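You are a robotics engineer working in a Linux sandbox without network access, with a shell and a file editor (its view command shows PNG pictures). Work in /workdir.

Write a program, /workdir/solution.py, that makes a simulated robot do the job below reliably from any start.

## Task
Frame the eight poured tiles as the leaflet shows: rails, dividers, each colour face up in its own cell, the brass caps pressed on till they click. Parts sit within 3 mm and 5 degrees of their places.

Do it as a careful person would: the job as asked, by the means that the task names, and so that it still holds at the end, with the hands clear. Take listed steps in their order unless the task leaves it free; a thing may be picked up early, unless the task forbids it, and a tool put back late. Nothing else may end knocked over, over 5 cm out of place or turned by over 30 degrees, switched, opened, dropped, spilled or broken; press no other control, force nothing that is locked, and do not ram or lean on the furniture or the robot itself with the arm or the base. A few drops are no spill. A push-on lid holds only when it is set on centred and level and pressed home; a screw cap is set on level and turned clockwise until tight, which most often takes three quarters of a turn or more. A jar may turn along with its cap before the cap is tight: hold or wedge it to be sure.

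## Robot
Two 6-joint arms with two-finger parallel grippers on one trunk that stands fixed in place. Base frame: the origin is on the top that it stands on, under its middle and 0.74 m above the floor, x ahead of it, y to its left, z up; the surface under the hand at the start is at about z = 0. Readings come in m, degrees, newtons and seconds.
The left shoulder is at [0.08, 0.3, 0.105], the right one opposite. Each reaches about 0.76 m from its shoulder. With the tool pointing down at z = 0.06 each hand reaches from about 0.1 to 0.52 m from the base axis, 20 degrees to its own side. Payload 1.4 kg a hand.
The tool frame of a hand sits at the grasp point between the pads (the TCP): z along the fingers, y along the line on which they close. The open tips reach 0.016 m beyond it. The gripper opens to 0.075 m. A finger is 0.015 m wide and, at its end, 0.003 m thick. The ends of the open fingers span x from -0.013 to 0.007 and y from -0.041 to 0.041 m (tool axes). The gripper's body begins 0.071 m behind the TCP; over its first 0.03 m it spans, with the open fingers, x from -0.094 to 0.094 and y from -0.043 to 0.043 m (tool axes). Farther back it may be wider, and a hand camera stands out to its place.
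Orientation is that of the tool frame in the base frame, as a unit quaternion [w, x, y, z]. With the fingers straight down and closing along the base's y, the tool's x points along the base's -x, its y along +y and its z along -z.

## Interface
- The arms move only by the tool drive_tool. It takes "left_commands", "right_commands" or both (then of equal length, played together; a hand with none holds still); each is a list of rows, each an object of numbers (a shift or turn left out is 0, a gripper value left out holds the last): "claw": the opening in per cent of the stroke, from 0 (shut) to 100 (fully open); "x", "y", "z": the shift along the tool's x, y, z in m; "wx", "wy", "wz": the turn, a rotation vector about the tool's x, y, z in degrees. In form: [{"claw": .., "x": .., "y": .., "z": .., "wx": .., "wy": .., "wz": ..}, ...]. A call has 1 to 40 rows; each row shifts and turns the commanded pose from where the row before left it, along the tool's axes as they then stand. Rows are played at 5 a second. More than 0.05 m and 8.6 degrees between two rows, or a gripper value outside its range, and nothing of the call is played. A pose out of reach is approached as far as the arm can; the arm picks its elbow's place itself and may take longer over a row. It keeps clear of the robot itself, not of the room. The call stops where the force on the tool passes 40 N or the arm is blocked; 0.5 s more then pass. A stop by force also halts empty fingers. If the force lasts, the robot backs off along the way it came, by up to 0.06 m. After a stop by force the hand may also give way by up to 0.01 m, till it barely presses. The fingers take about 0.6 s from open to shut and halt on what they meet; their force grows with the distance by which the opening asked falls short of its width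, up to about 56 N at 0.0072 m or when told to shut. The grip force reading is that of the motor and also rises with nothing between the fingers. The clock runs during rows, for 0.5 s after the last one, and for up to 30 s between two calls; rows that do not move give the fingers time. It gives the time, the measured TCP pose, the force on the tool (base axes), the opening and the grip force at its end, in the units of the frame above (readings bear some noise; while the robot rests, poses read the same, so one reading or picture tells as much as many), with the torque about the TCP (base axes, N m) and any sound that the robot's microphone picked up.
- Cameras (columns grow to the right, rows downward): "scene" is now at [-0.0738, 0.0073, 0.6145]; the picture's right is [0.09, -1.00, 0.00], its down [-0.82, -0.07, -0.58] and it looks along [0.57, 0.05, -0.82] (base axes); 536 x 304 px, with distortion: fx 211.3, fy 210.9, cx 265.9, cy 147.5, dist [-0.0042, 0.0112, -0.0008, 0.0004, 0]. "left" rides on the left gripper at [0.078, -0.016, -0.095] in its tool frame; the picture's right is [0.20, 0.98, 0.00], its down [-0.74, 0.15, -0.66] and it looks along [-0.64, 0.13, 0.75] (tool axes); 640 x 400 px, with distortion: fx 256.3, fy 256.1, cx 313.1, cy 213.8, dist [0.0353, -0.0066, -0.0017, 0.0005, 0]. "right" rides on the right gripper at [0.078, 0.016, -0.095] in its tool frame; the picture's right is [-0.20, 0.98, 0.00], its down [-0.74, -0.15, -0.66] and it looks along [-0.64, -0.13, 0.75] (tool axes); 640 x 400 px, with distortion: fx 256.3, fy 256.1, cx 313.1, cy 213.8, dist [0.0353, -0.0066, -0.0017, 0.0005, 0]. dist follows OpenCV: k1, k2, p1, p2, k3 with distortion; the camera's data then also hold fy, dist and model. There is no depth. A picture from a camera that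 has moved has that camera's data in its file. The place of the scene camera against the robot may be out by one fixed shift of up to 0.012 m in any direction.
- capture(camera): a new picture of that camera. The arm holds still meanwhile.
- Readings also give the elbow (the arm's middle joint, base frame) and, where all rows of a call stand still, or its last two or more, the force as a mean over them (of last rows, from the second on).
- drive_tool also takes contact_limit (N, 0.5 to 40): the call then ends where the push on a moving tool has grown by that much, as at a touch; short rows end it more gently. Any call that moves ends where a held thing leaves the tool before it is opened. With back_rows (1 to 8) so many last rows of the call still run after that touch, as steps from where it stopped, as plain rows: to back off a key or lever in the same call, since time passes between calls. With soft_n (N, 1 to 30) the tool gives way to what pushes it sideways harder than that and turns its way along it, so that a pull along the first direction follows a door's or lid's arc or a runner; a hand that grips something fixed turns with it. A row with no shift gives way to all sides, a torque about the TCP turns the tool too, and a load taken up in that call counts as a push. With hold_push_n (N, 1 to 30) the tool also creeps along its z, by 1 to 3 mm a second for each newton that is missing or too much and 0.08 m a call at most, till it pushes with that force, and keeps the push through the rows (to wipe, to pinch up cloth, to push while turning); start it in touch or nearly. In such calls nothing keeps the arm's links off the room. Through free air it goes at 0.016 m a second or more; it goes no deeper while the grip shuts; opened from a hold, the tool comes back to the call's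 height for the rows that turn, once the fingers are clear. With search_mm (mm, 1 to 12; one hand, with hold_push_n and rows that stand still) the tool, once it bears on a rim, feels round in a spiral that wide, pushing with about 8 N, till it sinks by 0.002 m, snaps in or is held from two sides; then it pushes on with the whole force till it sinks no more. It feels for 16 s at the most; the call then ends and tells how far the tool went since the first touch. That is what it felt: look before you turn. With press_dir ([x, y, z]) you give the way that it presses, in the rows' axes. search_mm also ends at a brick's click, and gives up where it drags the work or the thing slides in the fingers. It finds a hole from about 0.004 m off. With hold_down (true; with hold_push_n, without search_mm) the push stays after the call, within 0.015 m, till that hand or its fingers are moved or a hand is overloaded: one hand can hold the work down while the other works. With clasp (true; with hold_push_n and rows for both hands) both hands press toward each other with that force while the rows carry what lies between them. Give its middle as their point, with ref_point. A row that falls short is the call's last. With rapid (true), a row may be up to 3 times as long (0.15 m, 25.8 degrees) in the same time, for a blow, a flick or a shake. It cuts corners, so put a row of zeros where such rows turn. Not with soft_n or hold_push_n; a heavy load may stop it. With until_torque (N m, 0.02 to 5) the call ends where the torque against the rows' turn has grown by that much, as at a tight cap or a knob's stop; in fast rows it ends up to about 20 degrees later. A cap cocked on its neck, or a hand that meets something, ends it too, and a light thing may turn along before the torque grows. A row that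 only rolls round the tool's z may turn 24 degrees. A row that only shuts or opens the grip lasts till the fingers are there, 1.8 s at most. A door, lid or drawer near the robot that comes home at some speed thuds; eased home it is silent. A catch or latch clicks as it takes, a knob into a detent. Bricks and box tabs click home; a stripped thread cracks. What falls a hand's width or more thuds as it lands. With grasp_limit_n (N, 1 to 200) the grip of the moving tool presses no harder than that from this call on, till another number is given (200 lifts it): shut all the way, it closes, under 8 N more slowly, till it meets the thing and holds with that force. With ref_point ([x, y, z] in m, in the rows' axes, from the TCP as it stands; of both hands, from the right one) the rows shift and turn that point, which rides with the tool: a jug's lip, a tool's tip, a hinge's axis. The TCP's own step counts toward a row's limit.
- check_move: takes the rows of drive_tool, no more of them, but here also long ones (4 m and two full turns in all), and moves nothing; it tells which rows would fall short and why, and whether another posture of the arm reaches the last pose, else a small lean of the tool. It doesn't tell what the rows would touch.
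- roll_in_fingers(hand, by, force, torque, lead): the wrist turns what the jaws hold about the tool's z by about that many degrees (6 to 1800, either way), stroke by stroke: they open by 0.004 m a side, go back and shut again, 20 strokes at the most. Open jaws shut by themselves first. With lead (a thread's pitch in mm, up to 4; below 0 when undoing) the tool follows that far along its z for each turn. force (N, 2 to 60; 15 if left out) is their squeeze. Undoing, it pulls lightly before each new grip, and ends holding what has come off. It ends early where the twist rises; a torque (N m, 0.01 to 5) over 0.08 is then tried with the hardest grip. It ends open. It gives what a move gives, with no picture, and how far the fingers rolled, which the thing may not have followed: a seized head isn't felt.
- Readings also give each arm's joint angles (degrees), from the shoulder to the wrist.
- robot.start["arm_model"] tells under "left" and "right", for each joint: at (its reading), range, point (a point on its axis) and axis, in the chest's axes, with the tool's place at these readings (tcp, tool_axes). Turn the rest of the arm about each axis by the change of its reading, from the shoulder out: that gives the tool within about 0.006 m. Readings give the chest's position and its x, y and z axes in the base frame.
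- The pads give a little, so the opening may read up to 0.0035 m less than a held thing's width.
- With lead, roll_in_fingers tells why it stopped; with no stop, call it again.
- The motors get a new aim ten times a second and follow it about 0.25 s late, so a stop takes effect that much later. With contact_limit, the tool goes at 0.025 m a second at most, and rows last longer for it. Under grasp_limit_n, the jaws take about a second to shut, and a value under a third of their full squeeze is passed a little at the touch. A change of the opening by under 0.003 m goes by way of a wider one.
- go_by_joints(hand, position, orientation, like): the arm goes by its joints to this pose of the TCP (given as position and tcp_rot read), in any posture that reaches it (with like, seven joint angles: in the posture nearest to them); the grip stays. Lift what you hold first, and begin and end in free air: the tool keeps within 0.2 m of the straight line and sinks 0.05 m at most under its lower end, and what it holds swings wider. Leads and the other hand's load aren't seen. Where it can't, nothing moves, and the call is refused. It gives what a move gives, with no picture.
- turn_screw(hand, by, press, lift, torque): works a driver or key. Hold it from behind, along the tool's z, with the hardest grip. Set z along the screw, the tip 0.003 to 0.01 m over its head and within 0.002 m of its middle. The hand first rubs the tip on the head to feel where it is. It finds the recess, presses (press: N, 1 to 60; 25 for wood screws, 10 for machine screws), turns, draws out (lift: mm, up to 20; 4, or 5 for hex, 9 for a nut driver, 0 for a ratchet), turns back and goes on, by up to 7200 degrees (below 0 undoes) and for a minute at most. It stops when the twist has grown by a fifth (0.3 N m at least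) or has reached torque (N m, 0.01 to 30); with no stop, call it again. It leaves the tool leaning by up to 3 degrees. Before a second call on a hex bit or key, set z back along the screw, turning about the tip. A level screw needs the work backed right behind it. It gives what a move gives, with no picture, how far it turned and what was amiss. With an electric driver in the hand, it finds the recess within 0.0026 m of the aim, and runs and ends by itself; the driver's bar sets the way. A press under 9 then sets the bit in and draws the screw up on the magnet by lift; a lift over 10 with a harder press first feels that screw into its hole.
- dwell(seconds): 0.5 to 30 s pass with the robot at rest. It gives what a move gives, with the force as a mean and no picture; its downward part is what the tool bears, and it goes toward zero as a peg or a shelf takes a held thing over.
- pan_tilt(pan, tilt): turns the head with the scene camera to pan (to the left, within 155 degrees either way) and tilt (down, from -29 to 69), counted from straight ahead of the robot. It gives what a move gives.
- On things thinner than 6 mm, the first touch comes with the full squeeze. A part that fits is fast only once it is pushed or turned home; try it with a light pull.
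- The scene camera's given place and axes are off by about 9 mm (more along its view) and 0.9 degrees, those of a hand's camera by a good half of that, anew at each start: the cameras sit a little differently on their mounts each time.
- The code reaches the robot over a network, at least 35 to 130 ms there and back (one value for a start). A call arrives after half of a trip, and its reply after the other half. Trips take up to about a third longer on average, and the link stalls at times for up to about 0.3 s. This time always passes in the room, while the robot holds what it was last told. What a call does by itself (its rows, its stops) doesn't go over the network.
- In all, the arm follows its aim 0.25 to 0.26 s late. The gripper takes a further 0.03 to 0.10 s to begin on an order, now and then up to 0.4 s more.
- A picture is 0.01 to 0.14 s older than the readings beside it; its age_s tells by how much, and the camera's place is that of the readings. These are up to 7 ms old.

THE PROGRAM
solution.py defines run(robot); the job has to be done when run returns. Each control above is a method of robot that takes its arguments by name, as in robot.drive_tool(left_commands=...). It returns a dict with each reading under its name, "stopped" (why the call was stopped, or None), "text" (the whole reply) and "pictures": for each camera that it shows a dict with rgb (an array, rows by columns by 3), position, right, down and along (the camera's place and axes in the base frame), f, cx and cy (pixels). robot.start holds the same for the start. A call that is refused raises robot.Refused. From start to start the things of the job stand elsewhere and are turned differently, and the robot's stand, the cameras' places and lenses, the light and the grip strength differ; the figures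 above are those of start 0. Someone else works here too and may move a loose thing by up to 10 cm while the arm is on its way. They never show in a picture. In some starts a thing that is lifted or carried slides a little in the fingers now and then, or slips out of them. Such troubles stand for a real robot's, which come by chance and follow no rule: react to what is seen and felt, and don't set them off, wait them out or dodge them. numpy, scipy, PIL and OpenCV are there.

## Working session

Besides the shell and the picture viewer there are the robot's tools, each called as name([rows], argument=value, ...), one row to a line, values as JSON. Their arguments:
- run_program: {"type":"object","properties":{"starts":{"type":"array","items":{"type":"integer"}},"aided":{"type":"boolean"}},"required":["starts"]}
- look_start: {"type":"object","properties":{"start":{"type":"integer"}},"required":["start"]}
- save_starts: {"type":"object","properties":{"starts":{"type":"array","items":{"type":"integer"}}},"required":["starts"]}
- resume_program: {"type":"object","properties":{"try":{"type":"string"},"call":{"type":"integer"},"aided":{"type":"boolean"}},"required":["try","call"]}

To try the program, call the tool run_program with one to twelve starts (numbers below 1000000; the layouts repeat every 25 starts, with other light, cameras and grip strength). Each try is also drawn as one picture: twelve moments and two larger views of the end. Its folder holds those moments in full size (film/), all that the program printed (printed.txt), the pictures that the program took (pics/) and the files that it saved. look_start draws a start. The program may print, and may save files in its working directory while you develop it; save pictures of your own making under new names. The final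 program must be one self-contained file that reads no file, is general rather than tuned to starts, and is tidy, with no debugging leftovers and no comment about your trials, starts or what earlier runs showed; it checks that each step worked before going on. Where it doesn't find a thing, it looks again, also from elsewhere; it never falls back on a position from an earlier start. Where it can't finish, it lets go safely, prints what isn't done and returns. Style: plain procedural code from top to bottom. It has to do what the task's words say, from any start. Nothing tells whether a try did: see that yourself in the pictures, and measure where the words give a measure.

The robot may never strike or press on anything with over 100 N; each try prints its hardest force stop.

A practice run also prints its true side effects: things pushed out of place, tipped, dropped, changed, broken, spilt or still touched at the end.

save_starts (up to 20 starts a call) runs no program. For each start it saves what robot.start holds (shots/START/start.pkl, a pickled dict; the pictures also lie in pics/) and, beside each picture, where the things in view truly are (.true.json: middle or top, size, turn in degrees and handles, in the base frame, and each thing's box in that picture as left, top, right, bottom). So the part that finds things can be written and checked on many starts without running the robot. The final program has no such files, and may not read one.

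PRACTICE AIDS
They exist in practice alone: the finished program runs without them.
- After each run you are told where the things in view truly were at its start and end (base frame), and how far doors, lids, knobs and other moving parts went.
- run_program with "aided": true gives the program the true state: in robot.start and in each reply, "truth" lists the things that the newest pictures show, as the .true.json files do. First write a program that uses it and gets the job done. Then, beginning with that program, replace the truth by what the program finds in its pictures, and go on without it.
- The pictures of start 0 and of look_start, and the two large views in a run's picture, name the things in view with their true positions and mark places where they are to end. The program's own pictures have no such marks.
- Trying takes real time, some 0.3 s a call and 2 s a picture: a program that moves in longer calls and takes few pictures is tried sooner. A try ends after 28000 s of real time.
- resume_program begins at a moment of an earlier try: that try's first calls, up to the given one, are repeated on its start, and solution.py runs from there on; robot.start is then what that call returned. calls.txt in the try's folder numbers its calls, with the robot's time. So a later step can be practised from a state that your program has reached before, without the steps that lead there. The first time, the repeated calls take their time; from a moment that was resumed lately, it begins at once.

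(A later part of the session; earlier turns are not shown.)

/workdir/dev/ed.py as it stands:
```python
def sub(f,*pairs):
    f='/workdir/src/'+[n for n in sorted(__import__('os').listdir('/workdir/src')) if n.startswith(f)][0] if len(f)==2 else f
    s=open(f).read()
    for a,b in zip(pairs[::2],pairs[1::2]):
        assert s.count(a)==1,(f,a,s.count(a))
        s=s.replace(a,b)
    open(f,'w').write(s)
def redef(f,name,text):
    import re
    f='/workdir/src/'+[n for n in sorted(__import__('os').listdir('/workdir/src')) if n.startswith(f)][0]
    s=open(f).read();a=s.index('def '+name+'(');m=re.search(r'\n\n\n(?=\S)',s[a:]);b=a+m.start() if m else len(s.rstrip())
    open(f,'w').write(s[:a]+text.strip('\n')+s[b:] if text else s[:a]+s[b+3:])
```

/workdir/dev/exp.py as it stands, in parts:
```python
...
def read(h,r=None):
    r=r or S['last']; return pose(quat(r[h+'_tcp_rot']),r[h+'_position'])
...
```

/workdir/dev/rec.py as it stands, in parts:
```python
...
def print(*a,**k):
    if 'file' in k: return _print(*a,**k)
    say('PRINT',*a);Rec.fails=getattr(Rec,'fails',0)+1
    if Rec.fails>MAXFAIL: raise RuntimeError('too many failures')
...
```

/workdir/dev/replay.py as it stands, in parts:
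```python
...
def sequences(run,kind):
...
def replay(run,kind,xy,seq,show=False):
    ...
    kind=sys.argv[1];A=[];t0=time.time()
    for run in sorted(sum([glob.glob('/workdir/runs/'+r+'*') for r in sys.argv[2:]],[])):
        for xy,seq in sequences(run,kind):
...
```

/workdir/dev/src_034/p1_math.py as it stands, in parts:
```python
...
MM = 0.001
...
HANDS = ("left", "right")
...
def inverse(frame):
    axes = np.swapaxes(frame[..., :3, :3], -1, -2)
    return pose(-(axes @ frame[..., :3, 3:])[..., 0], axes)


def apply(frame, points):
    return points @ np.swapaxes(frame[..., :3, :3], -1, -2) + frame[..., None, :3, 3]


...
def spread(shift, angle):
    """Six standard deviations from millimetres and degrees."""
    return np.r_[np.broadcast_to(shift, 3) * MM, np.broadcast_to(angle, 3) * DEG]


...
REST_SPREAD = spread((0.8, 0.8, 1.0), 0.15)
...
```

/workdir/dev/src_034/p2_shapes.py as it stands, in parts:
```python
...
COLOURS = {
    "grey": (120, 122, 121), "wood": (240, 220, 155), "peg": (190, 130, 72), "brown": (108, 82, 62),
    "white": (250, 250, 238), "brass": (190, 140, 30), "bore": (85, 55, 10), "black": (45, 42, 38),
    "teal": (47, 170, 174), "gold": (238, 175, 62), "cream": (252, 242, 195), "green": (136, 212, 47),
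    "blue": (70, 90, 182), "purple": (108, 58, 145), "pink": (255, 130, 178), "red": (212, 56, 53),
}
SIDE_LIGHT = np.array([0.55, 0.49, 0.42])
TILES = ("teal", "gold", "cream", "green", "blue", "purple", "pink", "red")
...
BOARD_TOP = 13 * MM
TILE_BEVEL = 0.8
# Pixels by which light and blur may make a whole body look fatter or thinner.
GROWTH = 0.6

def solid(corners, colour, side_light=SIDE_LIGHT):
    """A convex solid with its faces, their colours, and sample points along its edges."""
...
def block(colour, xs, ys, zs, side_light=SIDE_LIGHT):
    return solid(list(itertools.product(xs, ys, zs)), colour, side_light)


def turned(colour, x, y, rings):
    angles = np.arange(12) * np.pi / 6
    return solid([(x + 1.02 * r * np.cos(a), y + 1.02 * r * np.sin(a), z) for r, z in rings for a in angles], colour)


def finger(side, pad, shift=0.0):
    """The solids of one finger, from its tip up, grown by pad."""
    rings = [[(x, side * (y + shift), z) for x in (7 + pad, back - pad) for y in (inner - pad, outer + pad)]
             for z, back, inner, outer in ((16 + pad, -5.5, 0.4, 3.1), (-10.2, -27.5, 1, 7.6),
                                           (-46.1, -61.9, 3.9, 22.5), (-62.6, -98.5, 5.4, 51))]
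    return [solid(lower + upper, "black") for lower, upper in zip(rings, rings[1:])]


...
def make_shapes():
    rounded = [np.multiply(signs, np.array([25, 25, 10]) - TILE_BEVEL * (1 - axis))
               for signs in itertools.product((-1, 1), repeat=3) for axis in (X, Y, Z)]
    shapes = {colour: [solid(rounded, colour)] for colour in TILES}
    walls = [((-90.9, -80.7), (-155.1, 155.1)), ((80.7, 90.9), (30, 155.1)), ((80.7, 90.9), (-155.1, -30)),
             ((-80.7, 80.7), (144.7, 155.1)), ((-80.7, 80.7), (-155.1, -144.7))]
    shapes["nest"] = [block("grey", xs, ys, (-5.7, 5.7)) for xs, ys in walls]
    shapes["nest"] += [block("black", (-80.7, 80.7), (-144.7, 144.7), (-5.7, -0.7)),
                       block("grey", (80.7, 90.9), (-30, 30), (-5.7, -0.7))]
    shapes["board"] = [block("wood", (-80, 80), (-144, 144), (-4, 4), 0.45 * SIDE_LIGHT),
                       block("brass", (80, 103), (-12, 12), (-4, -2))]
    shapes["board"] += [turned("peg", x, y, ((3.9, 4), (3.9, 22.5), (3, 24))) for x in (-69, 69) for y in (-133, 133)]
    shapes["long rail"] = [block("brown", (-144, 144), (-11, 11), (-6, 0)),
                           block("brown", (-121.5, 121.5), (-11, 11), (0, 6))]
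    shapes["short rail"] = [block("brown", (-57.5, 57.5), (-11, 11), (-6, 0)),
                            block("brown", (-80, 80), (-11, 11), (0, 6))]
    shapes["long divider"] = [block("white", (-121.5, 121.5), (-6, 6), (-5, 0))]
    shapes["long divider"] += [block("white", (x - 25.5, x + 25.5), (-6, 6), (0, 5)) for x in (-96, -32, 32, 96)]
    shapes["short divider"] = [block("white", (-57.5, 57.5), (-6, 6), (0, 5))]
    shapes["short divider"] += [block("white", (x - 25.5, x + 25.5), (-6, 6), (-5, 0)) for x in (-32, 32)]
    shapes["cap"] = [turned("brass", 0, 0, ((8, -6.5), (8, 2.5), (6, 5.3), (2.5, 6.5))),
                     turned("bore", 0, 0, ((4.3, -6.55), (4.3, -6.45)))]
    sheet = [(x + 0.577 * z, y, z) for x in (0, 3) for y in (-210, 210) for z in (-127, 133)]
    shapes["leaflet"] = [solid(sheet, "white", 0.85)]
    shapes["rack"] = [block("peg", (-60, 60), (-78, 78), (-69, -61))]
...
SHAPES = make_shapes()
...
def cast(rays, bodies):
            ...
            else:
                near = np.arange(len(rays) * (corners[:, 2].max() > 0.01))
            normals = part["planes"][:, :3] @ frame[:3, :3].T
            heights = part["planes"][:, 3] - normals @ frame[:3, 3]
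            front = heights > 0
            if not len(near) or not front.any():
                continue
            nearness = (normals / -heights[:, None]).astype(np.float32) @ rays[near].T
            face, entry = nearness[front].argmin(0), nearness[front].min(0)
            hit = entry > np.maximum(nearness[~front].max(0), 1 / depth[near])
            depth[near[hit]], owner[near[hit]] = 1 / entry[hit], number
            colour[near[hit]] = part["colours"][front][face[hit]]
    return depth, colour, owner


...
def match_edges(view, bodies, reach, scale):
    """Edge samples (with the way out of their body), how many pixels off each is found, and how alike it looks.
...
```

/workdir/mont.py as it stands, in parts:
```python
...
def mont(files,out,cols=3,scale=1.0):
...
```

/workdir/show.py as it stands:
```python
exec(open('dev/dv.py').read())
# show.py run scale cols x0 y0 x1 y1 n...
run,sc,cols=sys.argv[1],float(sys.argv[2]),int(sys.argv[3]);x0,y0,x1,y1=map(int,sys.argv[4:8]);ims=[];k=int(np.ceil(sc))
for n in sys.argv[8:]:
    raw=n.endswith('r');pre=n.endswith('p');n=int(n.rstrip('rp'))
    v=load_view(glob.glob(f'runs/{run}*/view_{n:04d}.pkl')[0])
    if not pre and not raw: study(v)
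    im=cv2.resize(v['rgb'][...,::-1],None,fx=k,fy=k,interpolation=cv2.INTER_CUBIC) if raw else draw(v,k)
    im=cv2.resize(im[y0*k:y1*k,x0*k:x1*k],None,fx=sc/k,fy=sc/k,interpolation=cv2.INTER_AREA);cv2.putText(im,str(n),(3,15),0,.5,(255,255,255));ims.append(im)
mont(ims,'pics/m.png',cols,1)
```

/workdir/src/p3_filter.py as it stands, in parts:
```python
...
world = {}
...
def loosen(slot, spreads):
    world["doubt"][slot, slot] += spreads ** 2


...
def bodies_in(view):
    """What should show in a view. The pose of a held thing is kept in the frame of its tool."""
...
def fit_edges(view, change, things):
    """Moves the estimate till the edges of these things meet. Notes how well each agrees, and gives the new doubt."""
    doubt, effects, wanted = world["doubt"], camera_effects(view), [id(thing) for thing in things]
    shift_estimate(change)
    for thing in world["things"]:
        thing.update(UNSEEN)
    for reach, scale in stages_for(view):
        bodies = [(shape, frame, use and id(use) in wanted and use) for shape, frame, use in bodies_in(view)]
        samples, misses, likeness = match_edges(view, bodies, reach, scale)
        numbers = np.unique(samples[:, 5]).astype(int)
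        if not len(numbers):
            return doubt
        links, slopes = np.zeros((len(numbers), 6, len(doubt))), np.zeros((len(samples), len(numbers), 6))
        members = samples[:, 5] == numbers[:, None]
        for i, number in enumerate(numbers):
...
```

```bash
cd /workdir; export OPENBLAS_NUM_THREADS=1; rm -rf dev/src_035; cp -r src dev/src_035; cat > /tmp/e.py <<'E'
exec(open('/workdir/dev/ed.py').read())
sub('p2','''def finger(side, pad, shift=0.0):''','''def lap(middle, zs):
    """The thin end of a rail with its hole."""
    part = block("brown", middle + np.sign(middle) * np.array([-11.5, 11]), (-11, 11), zs)
    rims = turned("brown", middle, 0, [(HOLE, z) for z in zs])["edges"] * ((1,) * 6 + (-1, -1, 1) * 2)
    return part | {"hole": middle * MM, "edges": np.vstack([part["edges"], rims[rims[:, 5] == 0]])}


def finger(side, pad, shift=0.0):''',
'''TILE_BEVEL = 0.8
''','''TILE_BEVEL = 0.8
HOLE = 4.75
''',
'''    shapes["long rail"] = [block("brown", (-144, 144), (-11, 11), (-6, 0)),
                           block("brown", (-121.5, 121.5), (-11, 11), (0, 6))]
    shapes["short rail"] = [block("brown", (-57.5, 57.5), (-11, 11), (-6, 0)),
                            block("brown", (-80, 80), (-11, 11), (0, 6))]
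''','''    shapes["long rail"] = [block("brown", (-121.5, 121.5), (-11, 11), (-6, 6)), lap(-133, (-6, 0)), lap(133, (-6, 0))]
    shapes["short rail"] = [block("brown", (-57.5, 57.5), (-11, 11), (-6, 6)), lap(-69, (0, 6)), lap(69, (0, 6))]
''',
'''            face, entry = nearness[front].argmin(0), nearness[front].min(0)
            hit = entry > np.maximum(nearness[~front].max(0), 1 / depth[near])
            depth[near[hit]], owner[near[hit]] = 1 / entry[hit], number
            colour[near[hit]] = part["colours"][front][face[hit]]
''','''            entry, behind = nearness[front].min(0), nearness[~front].max(0)
            paint = part["colours"][front][nearness[front].argmin(0)]
            if "hole" in part:
                ends = apply(inverse(frame), rays[near] / np.maximum([entry, behind], 0.1)[..., None])
                enters, leaves = np.hypot(ends[..., 0] - part["hole"], ends[..., 1]) < HOLE * MM
                entry, paint[enters] = np.where(enters, 1.001 * behind * ~leaves, entry), part["colours"].min(0)
            hit = entry > np.maximum(behind, 1 / depth[near])
            depth[near[hit]], colour[near[hit]], owner[near[hit]] = 1 / entry[hit], paint[hit], number
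''')
E
python3 /tmp/e.py; python3 show.py 036_start267 7 2 220 30 340 150 144 155; cp pics/m.png pics/a.png; python3 show.py 036_start240 7 1 210 0 330 100 102;  cp pics/m.png pics/b.png;  python3 show.py 036_start240 7 1 270 230 390 330 102; python3 -c "
import cv2,numpy as np
a,b,c=[cv2.imread('pics/'+n+'.png') for n in 'abm'];cv2.imwrite('pics/m.png',np.vstack([a,np.hstack([b,c])]))"; python3 dev/replay.py "short rail" 036
```

```text
036_start235 92 8 x 1.2 z 2.2 tilt 1.5 agree min 0.55 refits 1
036_start235 261 4 x 2.6 z -0.5 tilt 0.4 agree min 0.68 refits 0
036_start235 364 8 x 0.8 z 1.0 tilt -1.0 agree min 0.88 refits 0
036_start240 102 8 x -1.7 z 5.5 tilt 4.7 agree min 0.63 refits 1
036_start242 108 7 x 2.5 z 5.0 tilt -5.5 agree min 0.74 refits 0
036_start242 149 3 x 1.5 z -0.8 tilt -0.7 agree min 0.81 refits 0
036_start260 91 4 x 1.6 z -1.0 tilt 3.6 agree min 0.81 refits 1
036_start260 119 8 x 1.3 z -0.8 tilt -1.5 agree min 0.86 refits 0
036_start265 98 8 x 1.7 z -1.4 tilt 0.9 agree min 0.58 refits 0
036_start267 100 8 x 1.8 z -1.3 tilt 0.6 agree min 0.80 refits 0
036_start267 144 8 x -1.2 z 0.9 tilt -2.5 agree min 0.71 refits 0
036_start267 278 3 x 0.8 z -0.5 tilt 0.3 agree min 0.84 refits 0
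77 rms [0.96 1.73 1.37] mean [ 0.52  0.5  -0.08] agree 0.83 refits 3.0 time 19
```

View /workdir/pics/m.png

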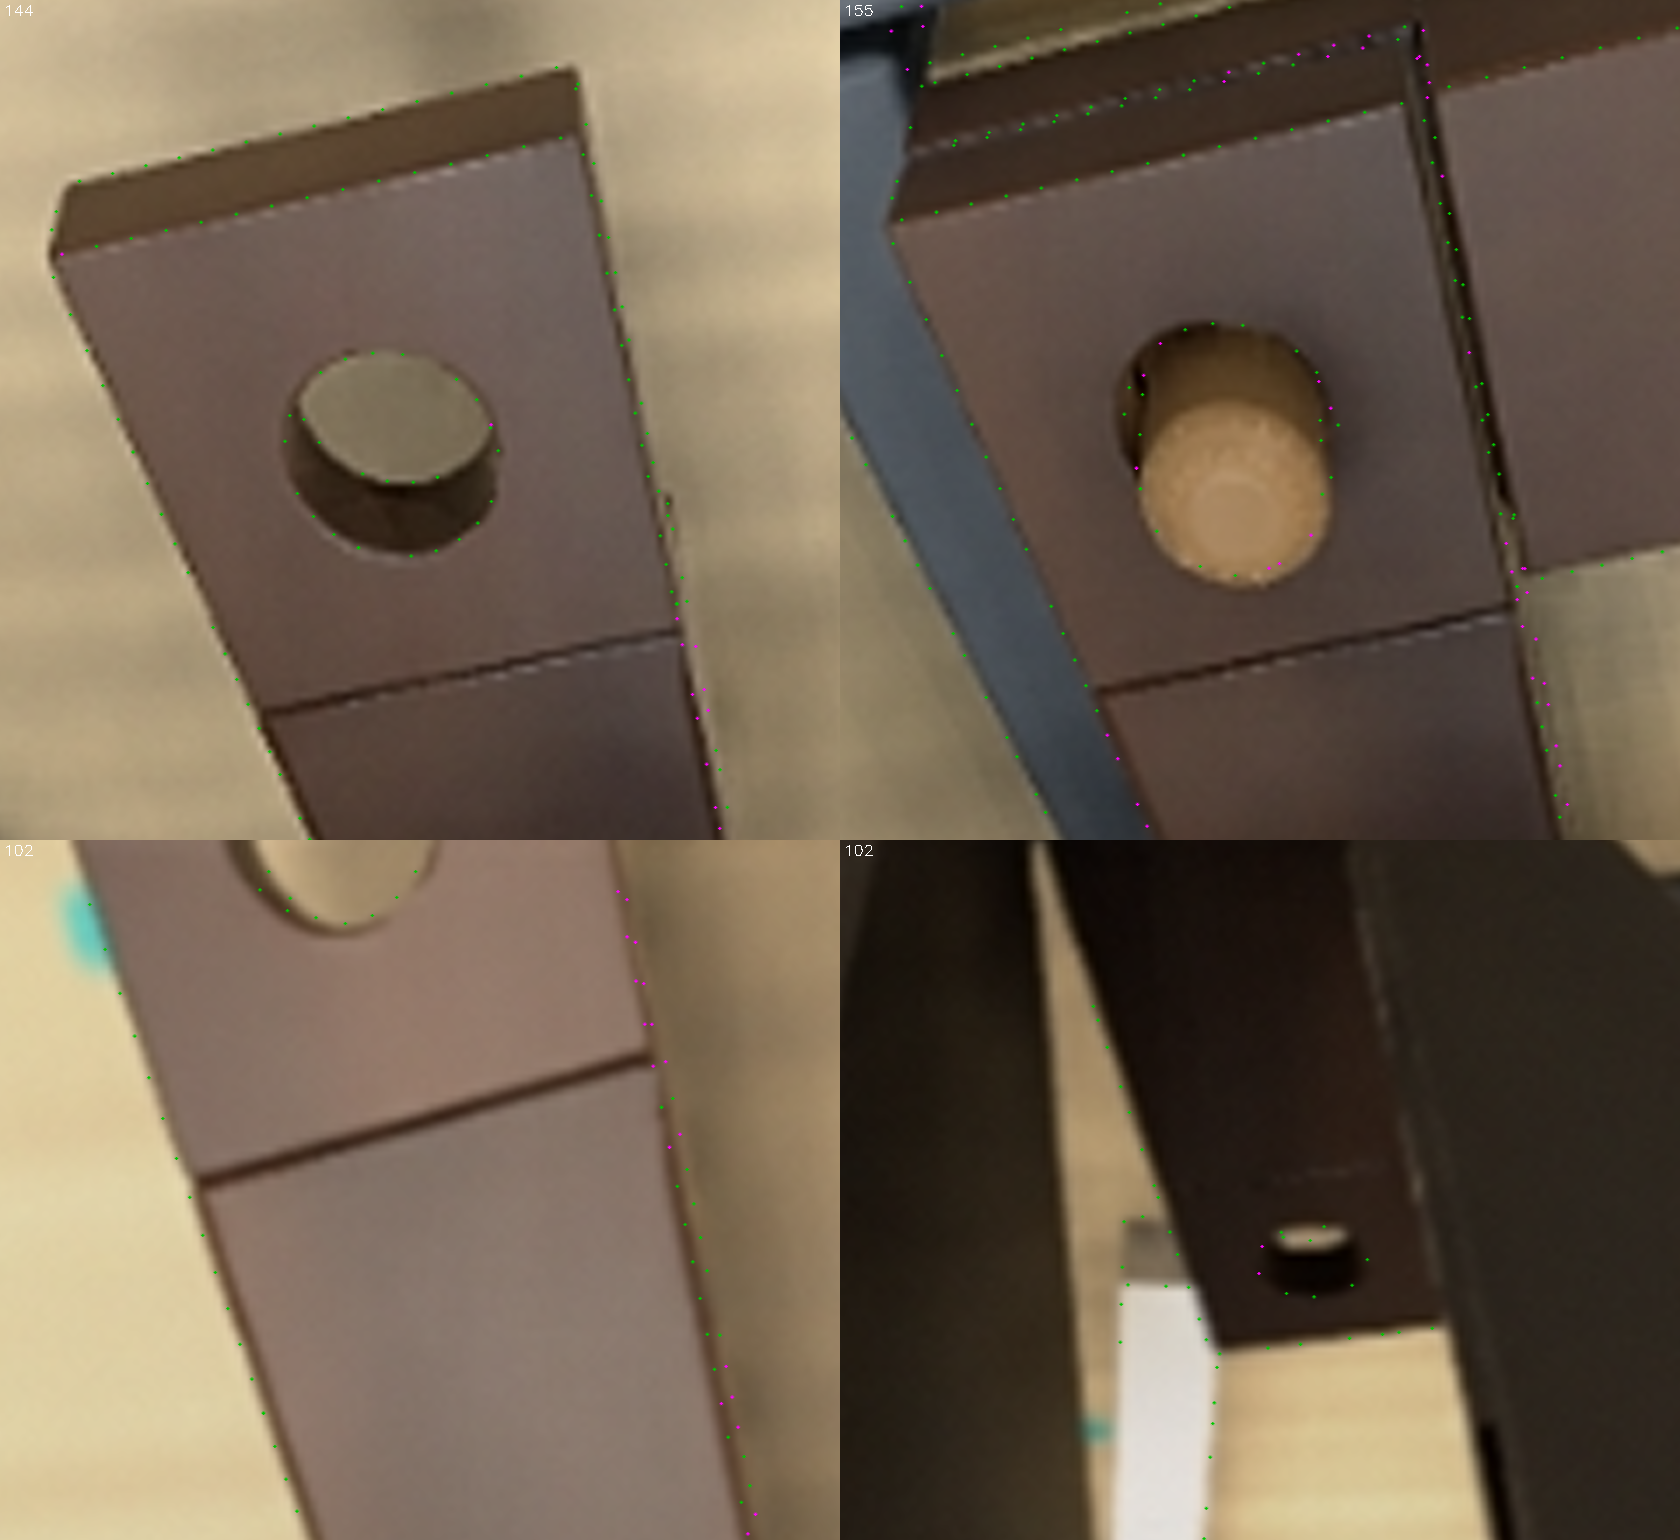

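```bash
cd /workdir; export OPENBLAS_NUM_THREADS=1; cat > /tmp/e.py <<'E'
exec(open('/workdir/dev/ed.py').read())
sub('p2','''def lap(middle, zs):''','''def bevelled(colour, half, bevel):
    return solid([np.multiply(signs, half - np.multiply(bevel, 1 - axis))
                  for signs in itertools.product((-1, 1), repeat=3) for axis in (X, Y, Z)], colour)


def lap(middle, zs):''',
'''TILE_BEVEL = 0.8
''','''RAIL_BEVEL = (0.6, 0.6, 1.1)
''',
'''    rounded = [np.multiply(signs, np.array([25, 25, 10]) - TILE_BEVEL * (1 - axis))
               for signs in itertools.product((-1, 1), repeat=3) for axis in (X, Y, Z)]
    shapes = {colour: [solid(rounded, colour)] for colour in TILES}
''','''    shapes = {colour: [bevelled(colour, (25, 25, 10), 0.8)] for colour in TILES}
''',
'block("brown", (-121.5, 121.5), (-11, 11), (-6, 6))','bevelled("brown", (121.5, 11, 6), RAIL_BEVEL)',
'block("brown", (-57.5, 57.5), (-11, 11), (-6, 6))','bevelled("brown", (57.5, 11, 6), RAIL_BEVEL)')
E
python3 /tmp/e.py; grep -n TILE_BEVEL src/*.py; cat > /tmp/p1.py <<'E'
_es=edge_samples
def edge_samples(view,bodies,spacing):
    f=_es(view,bodies,spacing)
    cells=np.c_[np.round(f[:,:2]/f[:,2:3]*view['f']/(spacing*float(os.environ.get('C',.8)))),f[:,5]]
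    return f[np.sort(np.unique(cells,axis=0,return_index=True)[1])]
E
python3 dev/replay.py "short rail" 036 > a.txt & PATCH=/tmp/p1.py python3 dev/replay.py "short rail" 036 > b.txt; wait; cat a.txt b.txt; cat > dev/replay_show.py <<'E'
import sys
A=sys.argv[1:];__name__='x';exec(open('/workdir/dev/replay.py').read())
ims=[]
for a in A[1:]:
    r,n,ks=a.split(':');run=glob.glob('/workdir/runs/'+r+'*')[0]
    xy,seq=[s for s in sequences(run,A[0]) if s[1][0][0]==int(n)][0]
    o,I=replay(run,A[0],xy,seq,True);print(o);ims+=[I[int(k)] for k in ks]
mont(ims,'/workdir/pics/m.png',4,1)
E
python3 dev/replay_show.py "short rail" 036_start242:108:0123 036_start235:92:1235
```

```text
036_start235 92 8 x 1.6 z -1.9 tilt 0.7 agree min 0.68 refits 0
036_start235 261 4 x 2.9 z -1.7 tilt 0.8 agree min 0.79 refits 0
036_start235 364 8 x -0.3 z 1.1 tilt -1.0 agree min 0.82 refits 0
036_start240 102 8 x 1.6 z -1.3 tilt 1.2 agree min 0.62 refits 0
036_start242 108 7 x 1.8 z -1.6 tilt 1.6 agree min 0.74 refits 1
036_start242 149 3 x 2.0 z -1.3 tilt 0.7 agree min 0.88 refits 0
036_start260 91 4 x 1.2 z -1.3 tilt 0.5 agree min 0.66 refits 0
036_start260 119 8 x 1.2 z -1.7 tilt -1.4 agree min 0.85 refits 0
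036_start265 98 8 x 1.6 z -1.8 tilt 0.9 agree min 0.62 refits 0
036_start267 100 8 x 2.2 z -2.2 tilt 0.9 agree min 0.85 refits 0
036_start267 144 8 x 1.1 z -2.0 tilt 0.8 agree min 0.84 refits 0
036_start267 278 3 x 1.1 z -1.0 tilt 0.7 agree min 0.81 refits 0
77 rms [1.06 1.19 0.69] mean [ 0.85 -0.88  0.18] agree 0.82 refits 1.0 time 20
036_start235 92 8 x 1.6 z -1.8 tilt 0.7 agree min 0.68 refits 0
036_start235 261 4 x 2.9 z -1.5 tilt 0.6 agree min 0.78 refits 0
036_start235 364 8 x 0.4 z 0.9 tilt -0.9 agree min 0.83 refits 0
036_start240 102 8 x 1.5 z -1.3 tilt 1.1 agree min 0.61 refits 0
036_start242 108 7 x 2.8 z 4.9 tilt -5.8 agree min 0.65 refits 0
036_start242 149 3 x 2.0 z -1.3 tilt 0.7 agree min 0.88 refits 0
036_start260 91 4 x 1.1 z -1.1 tilt -0.4 agree min 0.68 refits 0
036_start260 119 8 x 1.2 z -1.6 tilt -1.5 agree min 0.85 refits 0
036_start265 98 8 x 1.4 z -1.5 tilt 0.9 agree min 0.59 refits 0
036_start267 100 8 x 2.2 z -2.2 tilt 1.0 agree min 0.84 refits 0
036_start267 144 8 x 1.1 z -2.0 tilt 0.8 agree min 0.84 refits 0
036_start267 278 3 x 1.1 z -1.0 tilt 0.6 agree min 0.82 refits 0
77 rms [1.15 1.3  0.94] mean [ 0.93 -0.66  0.06] agree 0.82 refits 0.0 time 19
[[110.     0.6   -0.19  -0.32   0.86   1.  ]
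 [114.     0.6   -0.97   1.59   0.83   0.  ]
 [117.     0.26  -0.85   1.03   0.86   0.  ]
 [121.     0.8   -1.35   0.98   0.79   0.  ]
 [124.     0.42  -1.2    0.82   0.84   0.  ]
 [127.     0.84  -1.61   0.08   0.74   0.  ]
 [131.     1.83  -1.47   1.5    0.91   0.  ]]
[[ 94.     1.11  -0.66  -0.18   0.81   0.  ]
 [ 98.     1.61  -1.57   0.42   0.73   0.  ]
 [101.     0.83  -1.64   0.72   0.71   0.  ]
 [105.     1.37  -1.75   0.16   0.72   0.  ]
 [109.     1.44  -1.05  -0.14   0.69   0.  ]
 [114.     0.97  -1.45   0.46   0.82   0.  ]
 [117.     1.36  -1.43   0.44   0.75   0.  ]
 [121.     1.53  -1.95   0.02   0.68   0.  ]]
```

View /workdir/pics/m.png

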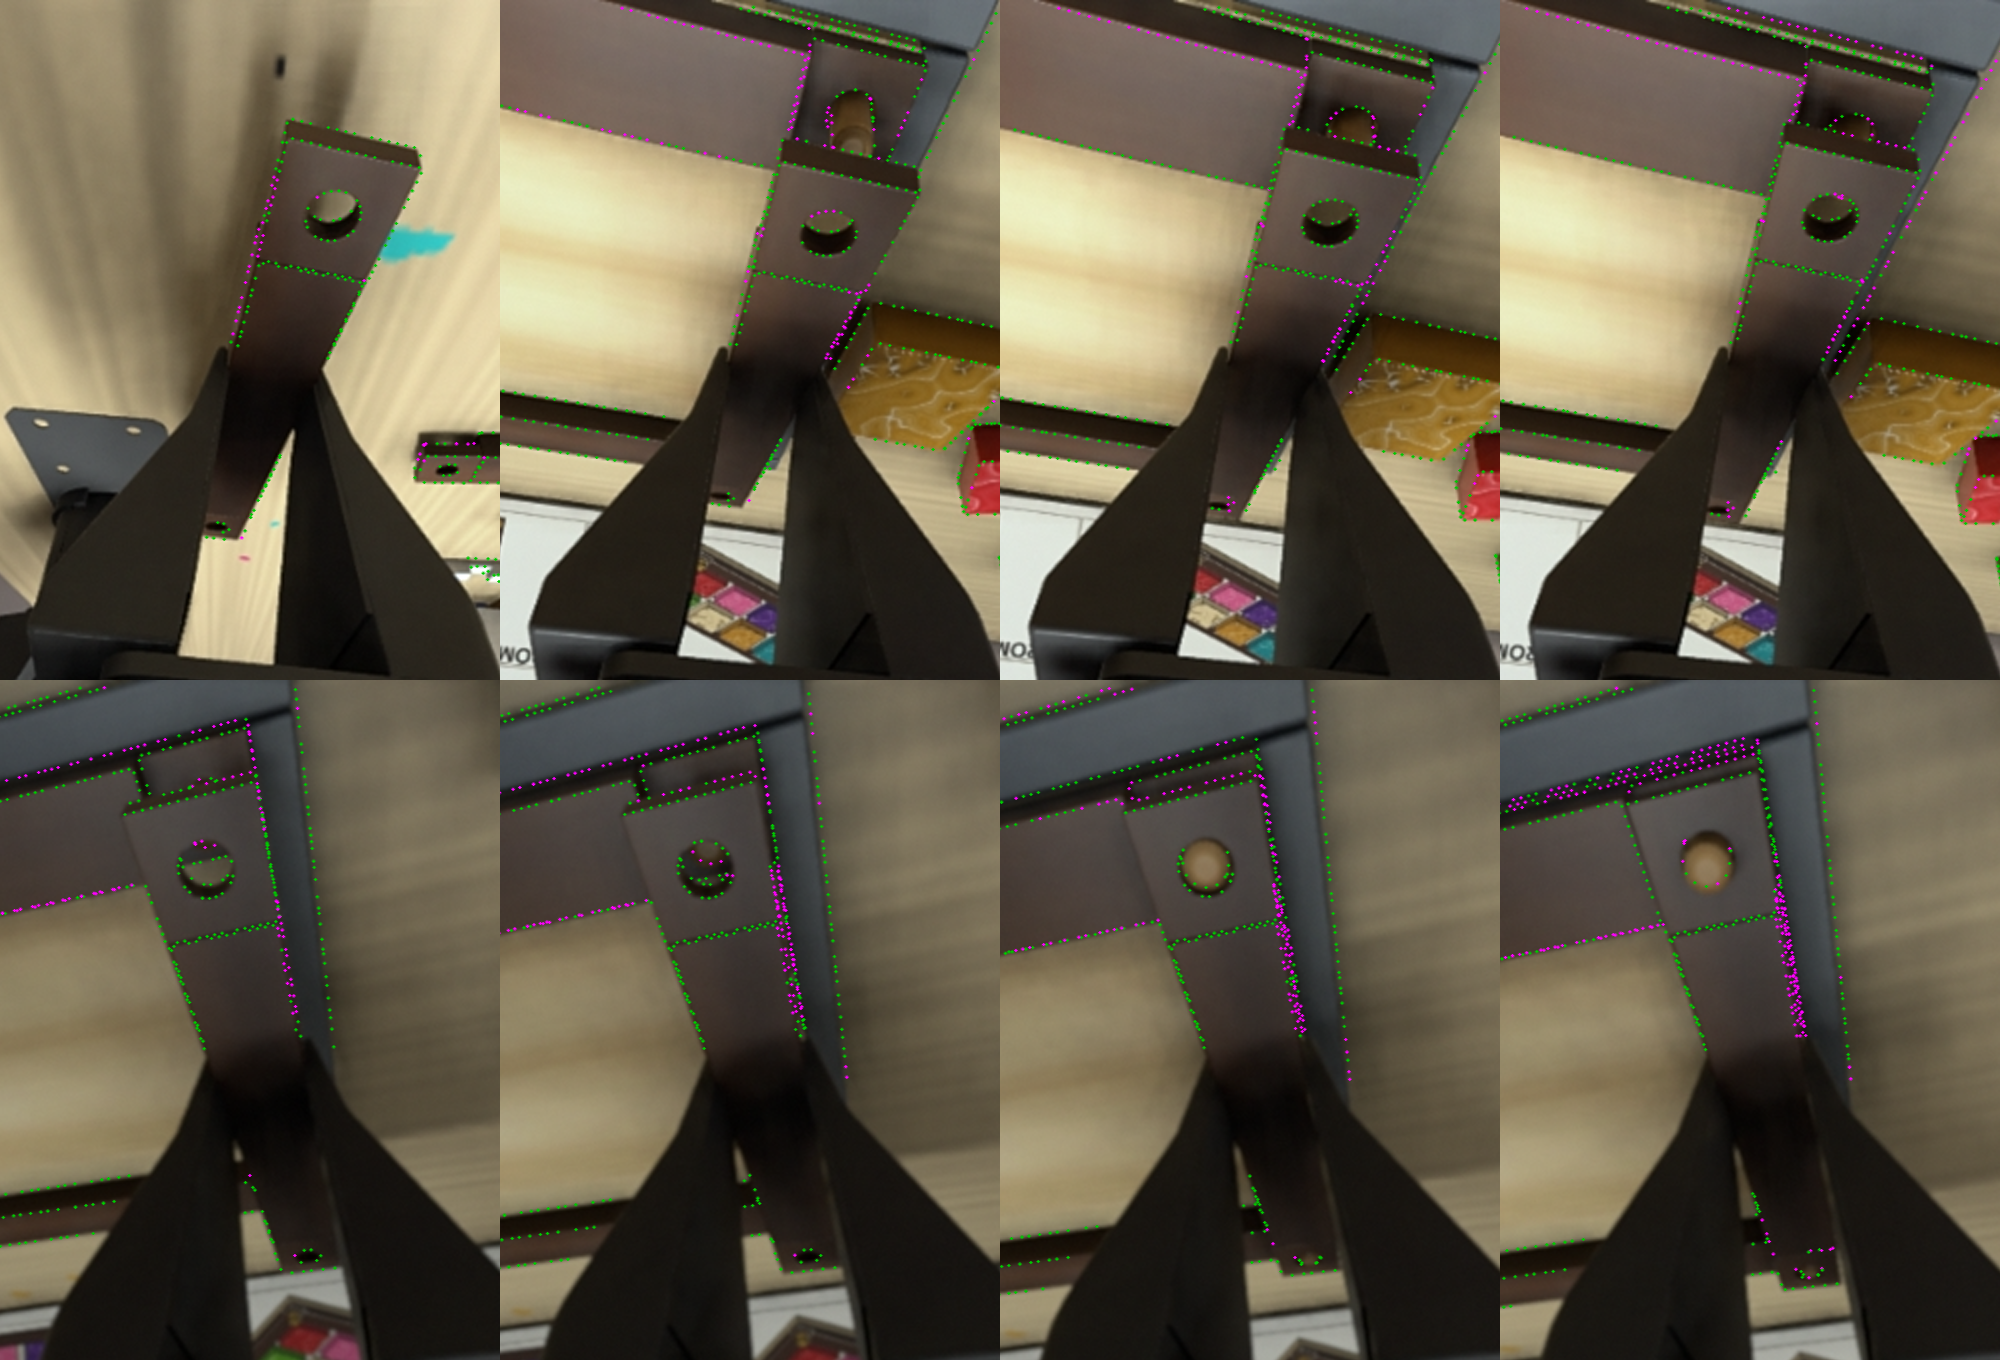

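```bash
cd /workdir; export OPENBLAS_NUM_THREADS=1; cat > dev/cal_rail.py <<'E'
import sys
A=sys.argv[1:];__name__='x';exec(open('/workdir/dev/replay.py').read())
V=[];_s=study
def study(v):
    r=_s(v);V.append((dict(v),{k:x for k,x in world.items()},pickle.dumps({k:x for k,x in world.items() if k not in('bare','room','reply')})));return r
os.environ['N']='5'
for run in sorted(glob.glob('/workdir/runs/036*')):
    for kind in('short rail','long rail'):
        for xy,seq in sequences(run,kind): replay(run,kind,xy,seq)
study=_s;V=V[1::3];print(len(V))
P=dict(b1=.6,b2=1.1,w=11,wl=11,top=6,L=121.5,S=57.5,lt=0,st=6,sb=0,end=11,hole=4.75,pz=22.5,pt=24,pr=3,pw=3.9)
def build(p):
    global HOLE
    HOLE=p['hole']
    def lp(m,zs,inner):
        part=block('brown',np.sign(m)*np.array([inner,abs(m)+p['end']]),(-p['wl'],p['wl']),zs)
        rims=turned("brown",m,0,[(HOLE,z) for z in zs])["edges"]*((1,)*6+(-1,-1,1)*2)
        return part|{"hole":m*MM,"edges":np.vstack([part["edges"],rims[rims[:,5]==0]])}
    def mid(L):
        s=bevelled('brown',(L,p['w'],(p['top']+6)/2),(p['b1'],p['b1'],p['b2']));s=solid(s['corners']/MM+Z*(p['top']-6)/2,'brown')
        s['colours']=np.where(s['planes'][:,2:3]>.95,1.,SIDE_LIGHT)*COLOURS['brown'];return s
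    SHAPES['long rail']=[mid(p['L'])]+[lp(m,(-6,p['lt']),p['L']) for m in(-133,133)]
    SHAPES['short rail']=[mid(p['S'])]+[lp(m,(p['sb'],p['st']),p['S']) for m in(-69,69)]
    SHAPES['board'][2:]=[turned("peg",x,y,((p['pw'],4),(p['pw'],p['pz']),(p['pr'],max(p['pt'],p['pz']+.1)))) for x in(-69,69) for y in(-133,133)]
def score(p):
    build(p);E=[]
    for v,w,s in V:
        world.update(w);world.update(pickle.loads(s))
        for t in world['things'][1:6]: loosen(t['slot'],spread((.4,.4,0),(0,0,.1)) if t['state'] not in HANDS else spread(.5,.5))
        loosen(world[v['camera']]['slot'][-6:],REST_SPREAD)
        globals()['stages_for']=lambda v:((4,1),(3,1))
        fit_edges(v,np.zeros(len(world['doubt'])),world['things'][:6])
        B=[(a,b,c and any(c is t for t in world['things'][:6])) for a,b,c in bodies_in(v)]
        S,off,q=match_edges(v,B,3,1);g=(q>.45)&(S[:,2]<.2);E.append((off**2/(off**2+1))[g])
    return np.concatenate(E).mean()*1000
for a in A:
    if '=' in a: P[a.split('=')[0]]=float(a.split('=')[1])
print('base',round(score(P),1))
for k in A:
    if '=' not in k: print(k,P[k],[(round(P[k]+d,2),round(score(P|{k:P[k]+d}))) for d in np.array([-.5,-.25,.25,.5])*(2 if k[0]=='p' and k!='pw' else 1)],flush=True)
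E
python3 dev/cal_rail.py b1 b2 w wl top L S lt | sed 's/np.float64//g' > a.txt & python3 dev/cal_rail.py st sb end hole pz pt pr pw | sed 's/np.float64//g' > b.txt; wait; cat a.txt b.txt
```

```text
36
base 196.7
b1 0.6 [((0.1), 154), ((0.35), 157), ((0.85), 239), ((1.1), 261)]
b2 1.1 [((0.6), 169), ((0.85), 183), ((1.35), 202), ((1.6), 207)]
w 11 [((10.5), 296), ((10.75), 252), ((11.25), 155), ((11.5), 176)]
wl 11 [((10.5), 220), ((10.75), 205), ((11.25), 203), ((11.5), 214)]
top 6 [((5.5), 201), ((5.75), 198), ((6.25), 201), ((6.5), 206)]
L 121.5 [((121.0), 218), ((121.25), 209), ((121.75), 191), ((122.0), 189)]
S 57.5 [((57.0), 209), ((57.25), 204), ((57.75), 196), ((58.0), 196)]
lt 0 [((-0.5), 198), ((-0.25), 196), ((0.25), 200), ((0.5), 204)]
36
base 196.7
st 6 [((5.5), 196), ((5.75), 197), ((6.25), 198), ((6.5), 202)]
sb 0 [((-0.5), 199), ((-0.25), 197), ((0.25), 196), ((0.5), 196)]
end 11 [((10.5), 198), ((10.75), 196), ((11.25), 208), ((11.5), 225)]
hole 4.75 [((4.25), 203), ((4.5), 199), ((5.0), 204), ((5.25), 216)]
pz 22.5 [((21.5), 201), ((22.0), 200), ((23.0), 196), ((23.5), 194)]
pt 24 [((23.0), 197), ((23.5), 197), ((24.5), 198), ((25.0), 198)]
pr 3 [((2.0), 198), ((2.5), 197), ((3.5), 195), ((4.0), 200)]
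pw 3.9 [((3.4), 202), ((3.65), 200), ((4.15), 197), ((4.4), 205)]
```

```bash
cd /workdir; export OPENBLAS_NUM_THREADS=1; sed -i 's/np.array(\[-.5,-.25,.25,.5\])\*(2 if/np.array([-.28,-.14,.14,.28])*(3 if/' dev/cal_rail.py; B="b1=0.3 b2=0.4 L=121.7 S=57.7 pz=23.2 pw=4 hole=4.7 end=10.9"; python3 dev/cal_rail.py $B b1 b2 w wl top L S lt | sed 's/np.float64//g' > a.txt & python3 dev/cal_rail.py $B st sb end hole pz pt pr pw | sed 's/np.float64//g' > b.txt; wait; cat a.txt b.txt
```

```text
36
base 141.8
b1 0.3 [((0.02), 170), ((0.16), 149), ((0.44), 137), ((0.58), 138)]
b2 0.4 [((0.12), 137), ((0.26), 135), ((0.54), 142), ((0.68), 144)]
w 11 [((10.72), 200), ((10.86), 167), ((11.14), 142), ((11.28), 167)]
wl 11 [((10.72), 152), ((10.86), 144), ((11.14), 150), ((11.28), 162)]
top 6 [((5.72), 148), ((5.86), 144), ((6.14), 143), ((6.28), 149)]
L 121.7 [((121.42), 146), ((121.56), 143), ((121.84), 144), ((121.98), 147)]
S 57.7 [((57.42), 142), ((57.56), 141), ((57.84), 144), ((57.98), 147)]
lt 0 [((-0.28), 138), ((-0.14), 139), ((0.14), 145), ((0.28), 149)]
36
base 141.8
st 6 [((5.72), 140), ((5.86), 141), ((6.14), 144), ((6.28), 145)]
sb 0 [((-0.28), 143), ((-0.14), 142), ((0.14), 141), ((0.28), 141)]
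end 10.9 [((10.62), 152), ((10.76), 147), ((11.04), 140), ((11.18), 144)]
hole 4.7 [((4.42), 148), ((4.56), 143), ((4.84), 145), ((4.98), 152)]
pz 23.2 [((22.36), 143), ((22.78), 142), ((23.62), 144), ((24.04), 145)]
pt 24 [((23.16), 142), ((23.58), 142), ((24.42), 144), ((24.84), 143)]
pr 3 [((2.16), 141), ((2.58), 142), ((3.42), 143), ((3.84), 144)]
pw 4.0 [((3.72), 141), ((3.86), 140), ((4.14), 146), ((4.28), 151)]
```

```bash
cd /workdir; export OPENBLAS_NUM_THREADS=1; cat > /tmp/e.py <<'E'
exec(open('/workdir/dev/ed.py').read())
sub('p2','RAIL_BEVEL = (0.6, 0.6, 1.1)','RAIL_BEVEL = (0.38, 0.38, 0.67)','HOLE = 4.75','HOLE = 4.7','(121.5, 11, 6), RAIL','(121.7, 11, 6), RAIL','(57.5, 11, 6), RAIL','(57.6, 11, 6), RAIL')
E
python3 /tmp/e.py; python3 dev/replay.py "short rail" 036 > a.txt & python3 dev/replay.py "long rail" 036 > b.txt; wait; cat a.txt b.txt; N=40 python3 dev/replay.py "short rail" 036_start2[34] > a.txt &  N=40 python3 dev/replay.py "short rail" 036_start26 > b.txt; wait; cat a.txt b.txt
```

```text
036_start235 92 8 x 1.5 z -1.6 tilt 0.5 agree min 0.68 refits 0
036_start235 261 4 x 3.0 z -1.4 tilt 0.6 agree min 0.75 refits 0
036_start235 364 8 x 0.4 z 1.2 tilt -1.1 agree min 0.91 refits 0
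036_start240 102 8 x 1.7 z -1.6 tilt 1.2 agree min 0.66 refits 0
036_start242 108 7 x 2.7 z 4.8 tilt -5.8 agree min 0.70 refits 0
036_start242 149 3 x 1.8 z -1.2 tilt 0.7 agree min 0.88 refits 0
036_start260 91 4 x 1.0 z -1.0 tilt 0.4 agree min 0.64 refits 0
036_start260 119 8 x 1.2 z -1.5 tilt -1.6 agree min 0.92 refits 0
036_start265 98 8 x 1.3 z -1.5 tilt 0.8 agree min 0.61 refits 0
036_start267 100 8 x 2.0 z -1.8 tilt 0.8 agree min 0.86 refits 0
036_start267 144 8 x 0.8 z -1.6 tilt 0.7 agree min 0.84 refits 0
036_start267 278 3 x 1.0 z -0.8 tilt 0.5 agree min 0.85 refits 0
77 rms [1.09 1.18 0.93] mean [ 0.9  -0.51 -0.01] agree 0.84 refits 0.0 time 17
036_start235 39 4 x 1.0 z -3.3 tilt 0.9 agree min 0.92 refits 0
036_start235 67 3 x 1.5 z -0.8 tilt 0.5 agree min 0.71 refits 0
036_start240 54 3 x 1.3 z -0.5 tilt 0.5 agree min 0.95 refits 0
036_start240 78 3 x 0.8 z -1.1 tilt 0.6 agree min 0.81 refits 0
036_start242 59 3 x 1.3 z -0.8 tilt -0.6 agree min 0.88 refits 0
036_start242 83 3 x 1.4 z 1.3 tilt -0.9 agree min 0.85 refits 0
036_start260 39 3 x 1.1 z -1.0 tilt 0.2 agree min 0.95 refits 0
036_start260 65 3 x 0.2 z -0.8 tilt 0.3 agree min 0.83 refits 0
036_start265 39 3 x 0.9 z -1.3 tilt 0.5 agree min 0.93 refits 0
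036_start265 74 3 x 1.0 z -0.8 tilt 0.2 agree min 0.93 refits 0
036_start267 49 3 x 1.6 z -1.1 tilt 0.7 agree min 0.96 refits 0
036_start267 75 3 x 2.1 z -0.4 tilt -0.7 agree min 0.97 refits 0
37 rms [1.02 0.95 0.45] mean [ 0.89 -0.57  0.1 ] agree 0.93 refits 0.0 time 9
036_start235 92 35 x 2.5 z -1.7 tilt 1.8 agree min 0.68 refits 0
036_start235 261 4 x 3.0 z -1.4 tilt 0.6 agree min 0.75 refits 0
036_start235 364 9 x 0.4 z 1.2 tilt -1.1 agree min 0.91 refits 0
036_start240 102 30 x 1.7 z -1.6 tilt 1.2 agree min 0.66 refits 0
036_start242 108 7 x 2.7 z 4.8 tilt -5.8 agree min 0.70 refits 0
036_start242 149 3 x 1.8 z -1.2 tilt 0.7 agree min 0.88 refits 0
88 rms [1.33 1.1  0.88] mean [ 1.07 -0.49  0.23] agree 0.84 refits 0.0 time 18
036_start260 91 4 x 1.0 z -1.0 tilt 0.4 agree min 0.64 refits 0
036_start260 119 26 x 2.1 z -1.5 tilt -1.9 agree min 0.88 refits 0
036_start265 98 27 x 2.1 z -1.5 tilt 0.9 agree min 0.61 refits 0
036_start267 100 8 x 2.0 z -1.8 tilt 0.8 agree min 0.86 refits 0
036_start267 144 30 x 2.5 z -1.9 tilt -1.1 agree min 0.73 refits 0
036_start267 278 3 x 1.0 z -0.8 tilt 0.5 agree min 0.85 refits 0
98 rms [1.02 0.91 0.77] mean [ 0.8  -0.72 -0.34] agree 0.88 refits 0.0 time 19
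```

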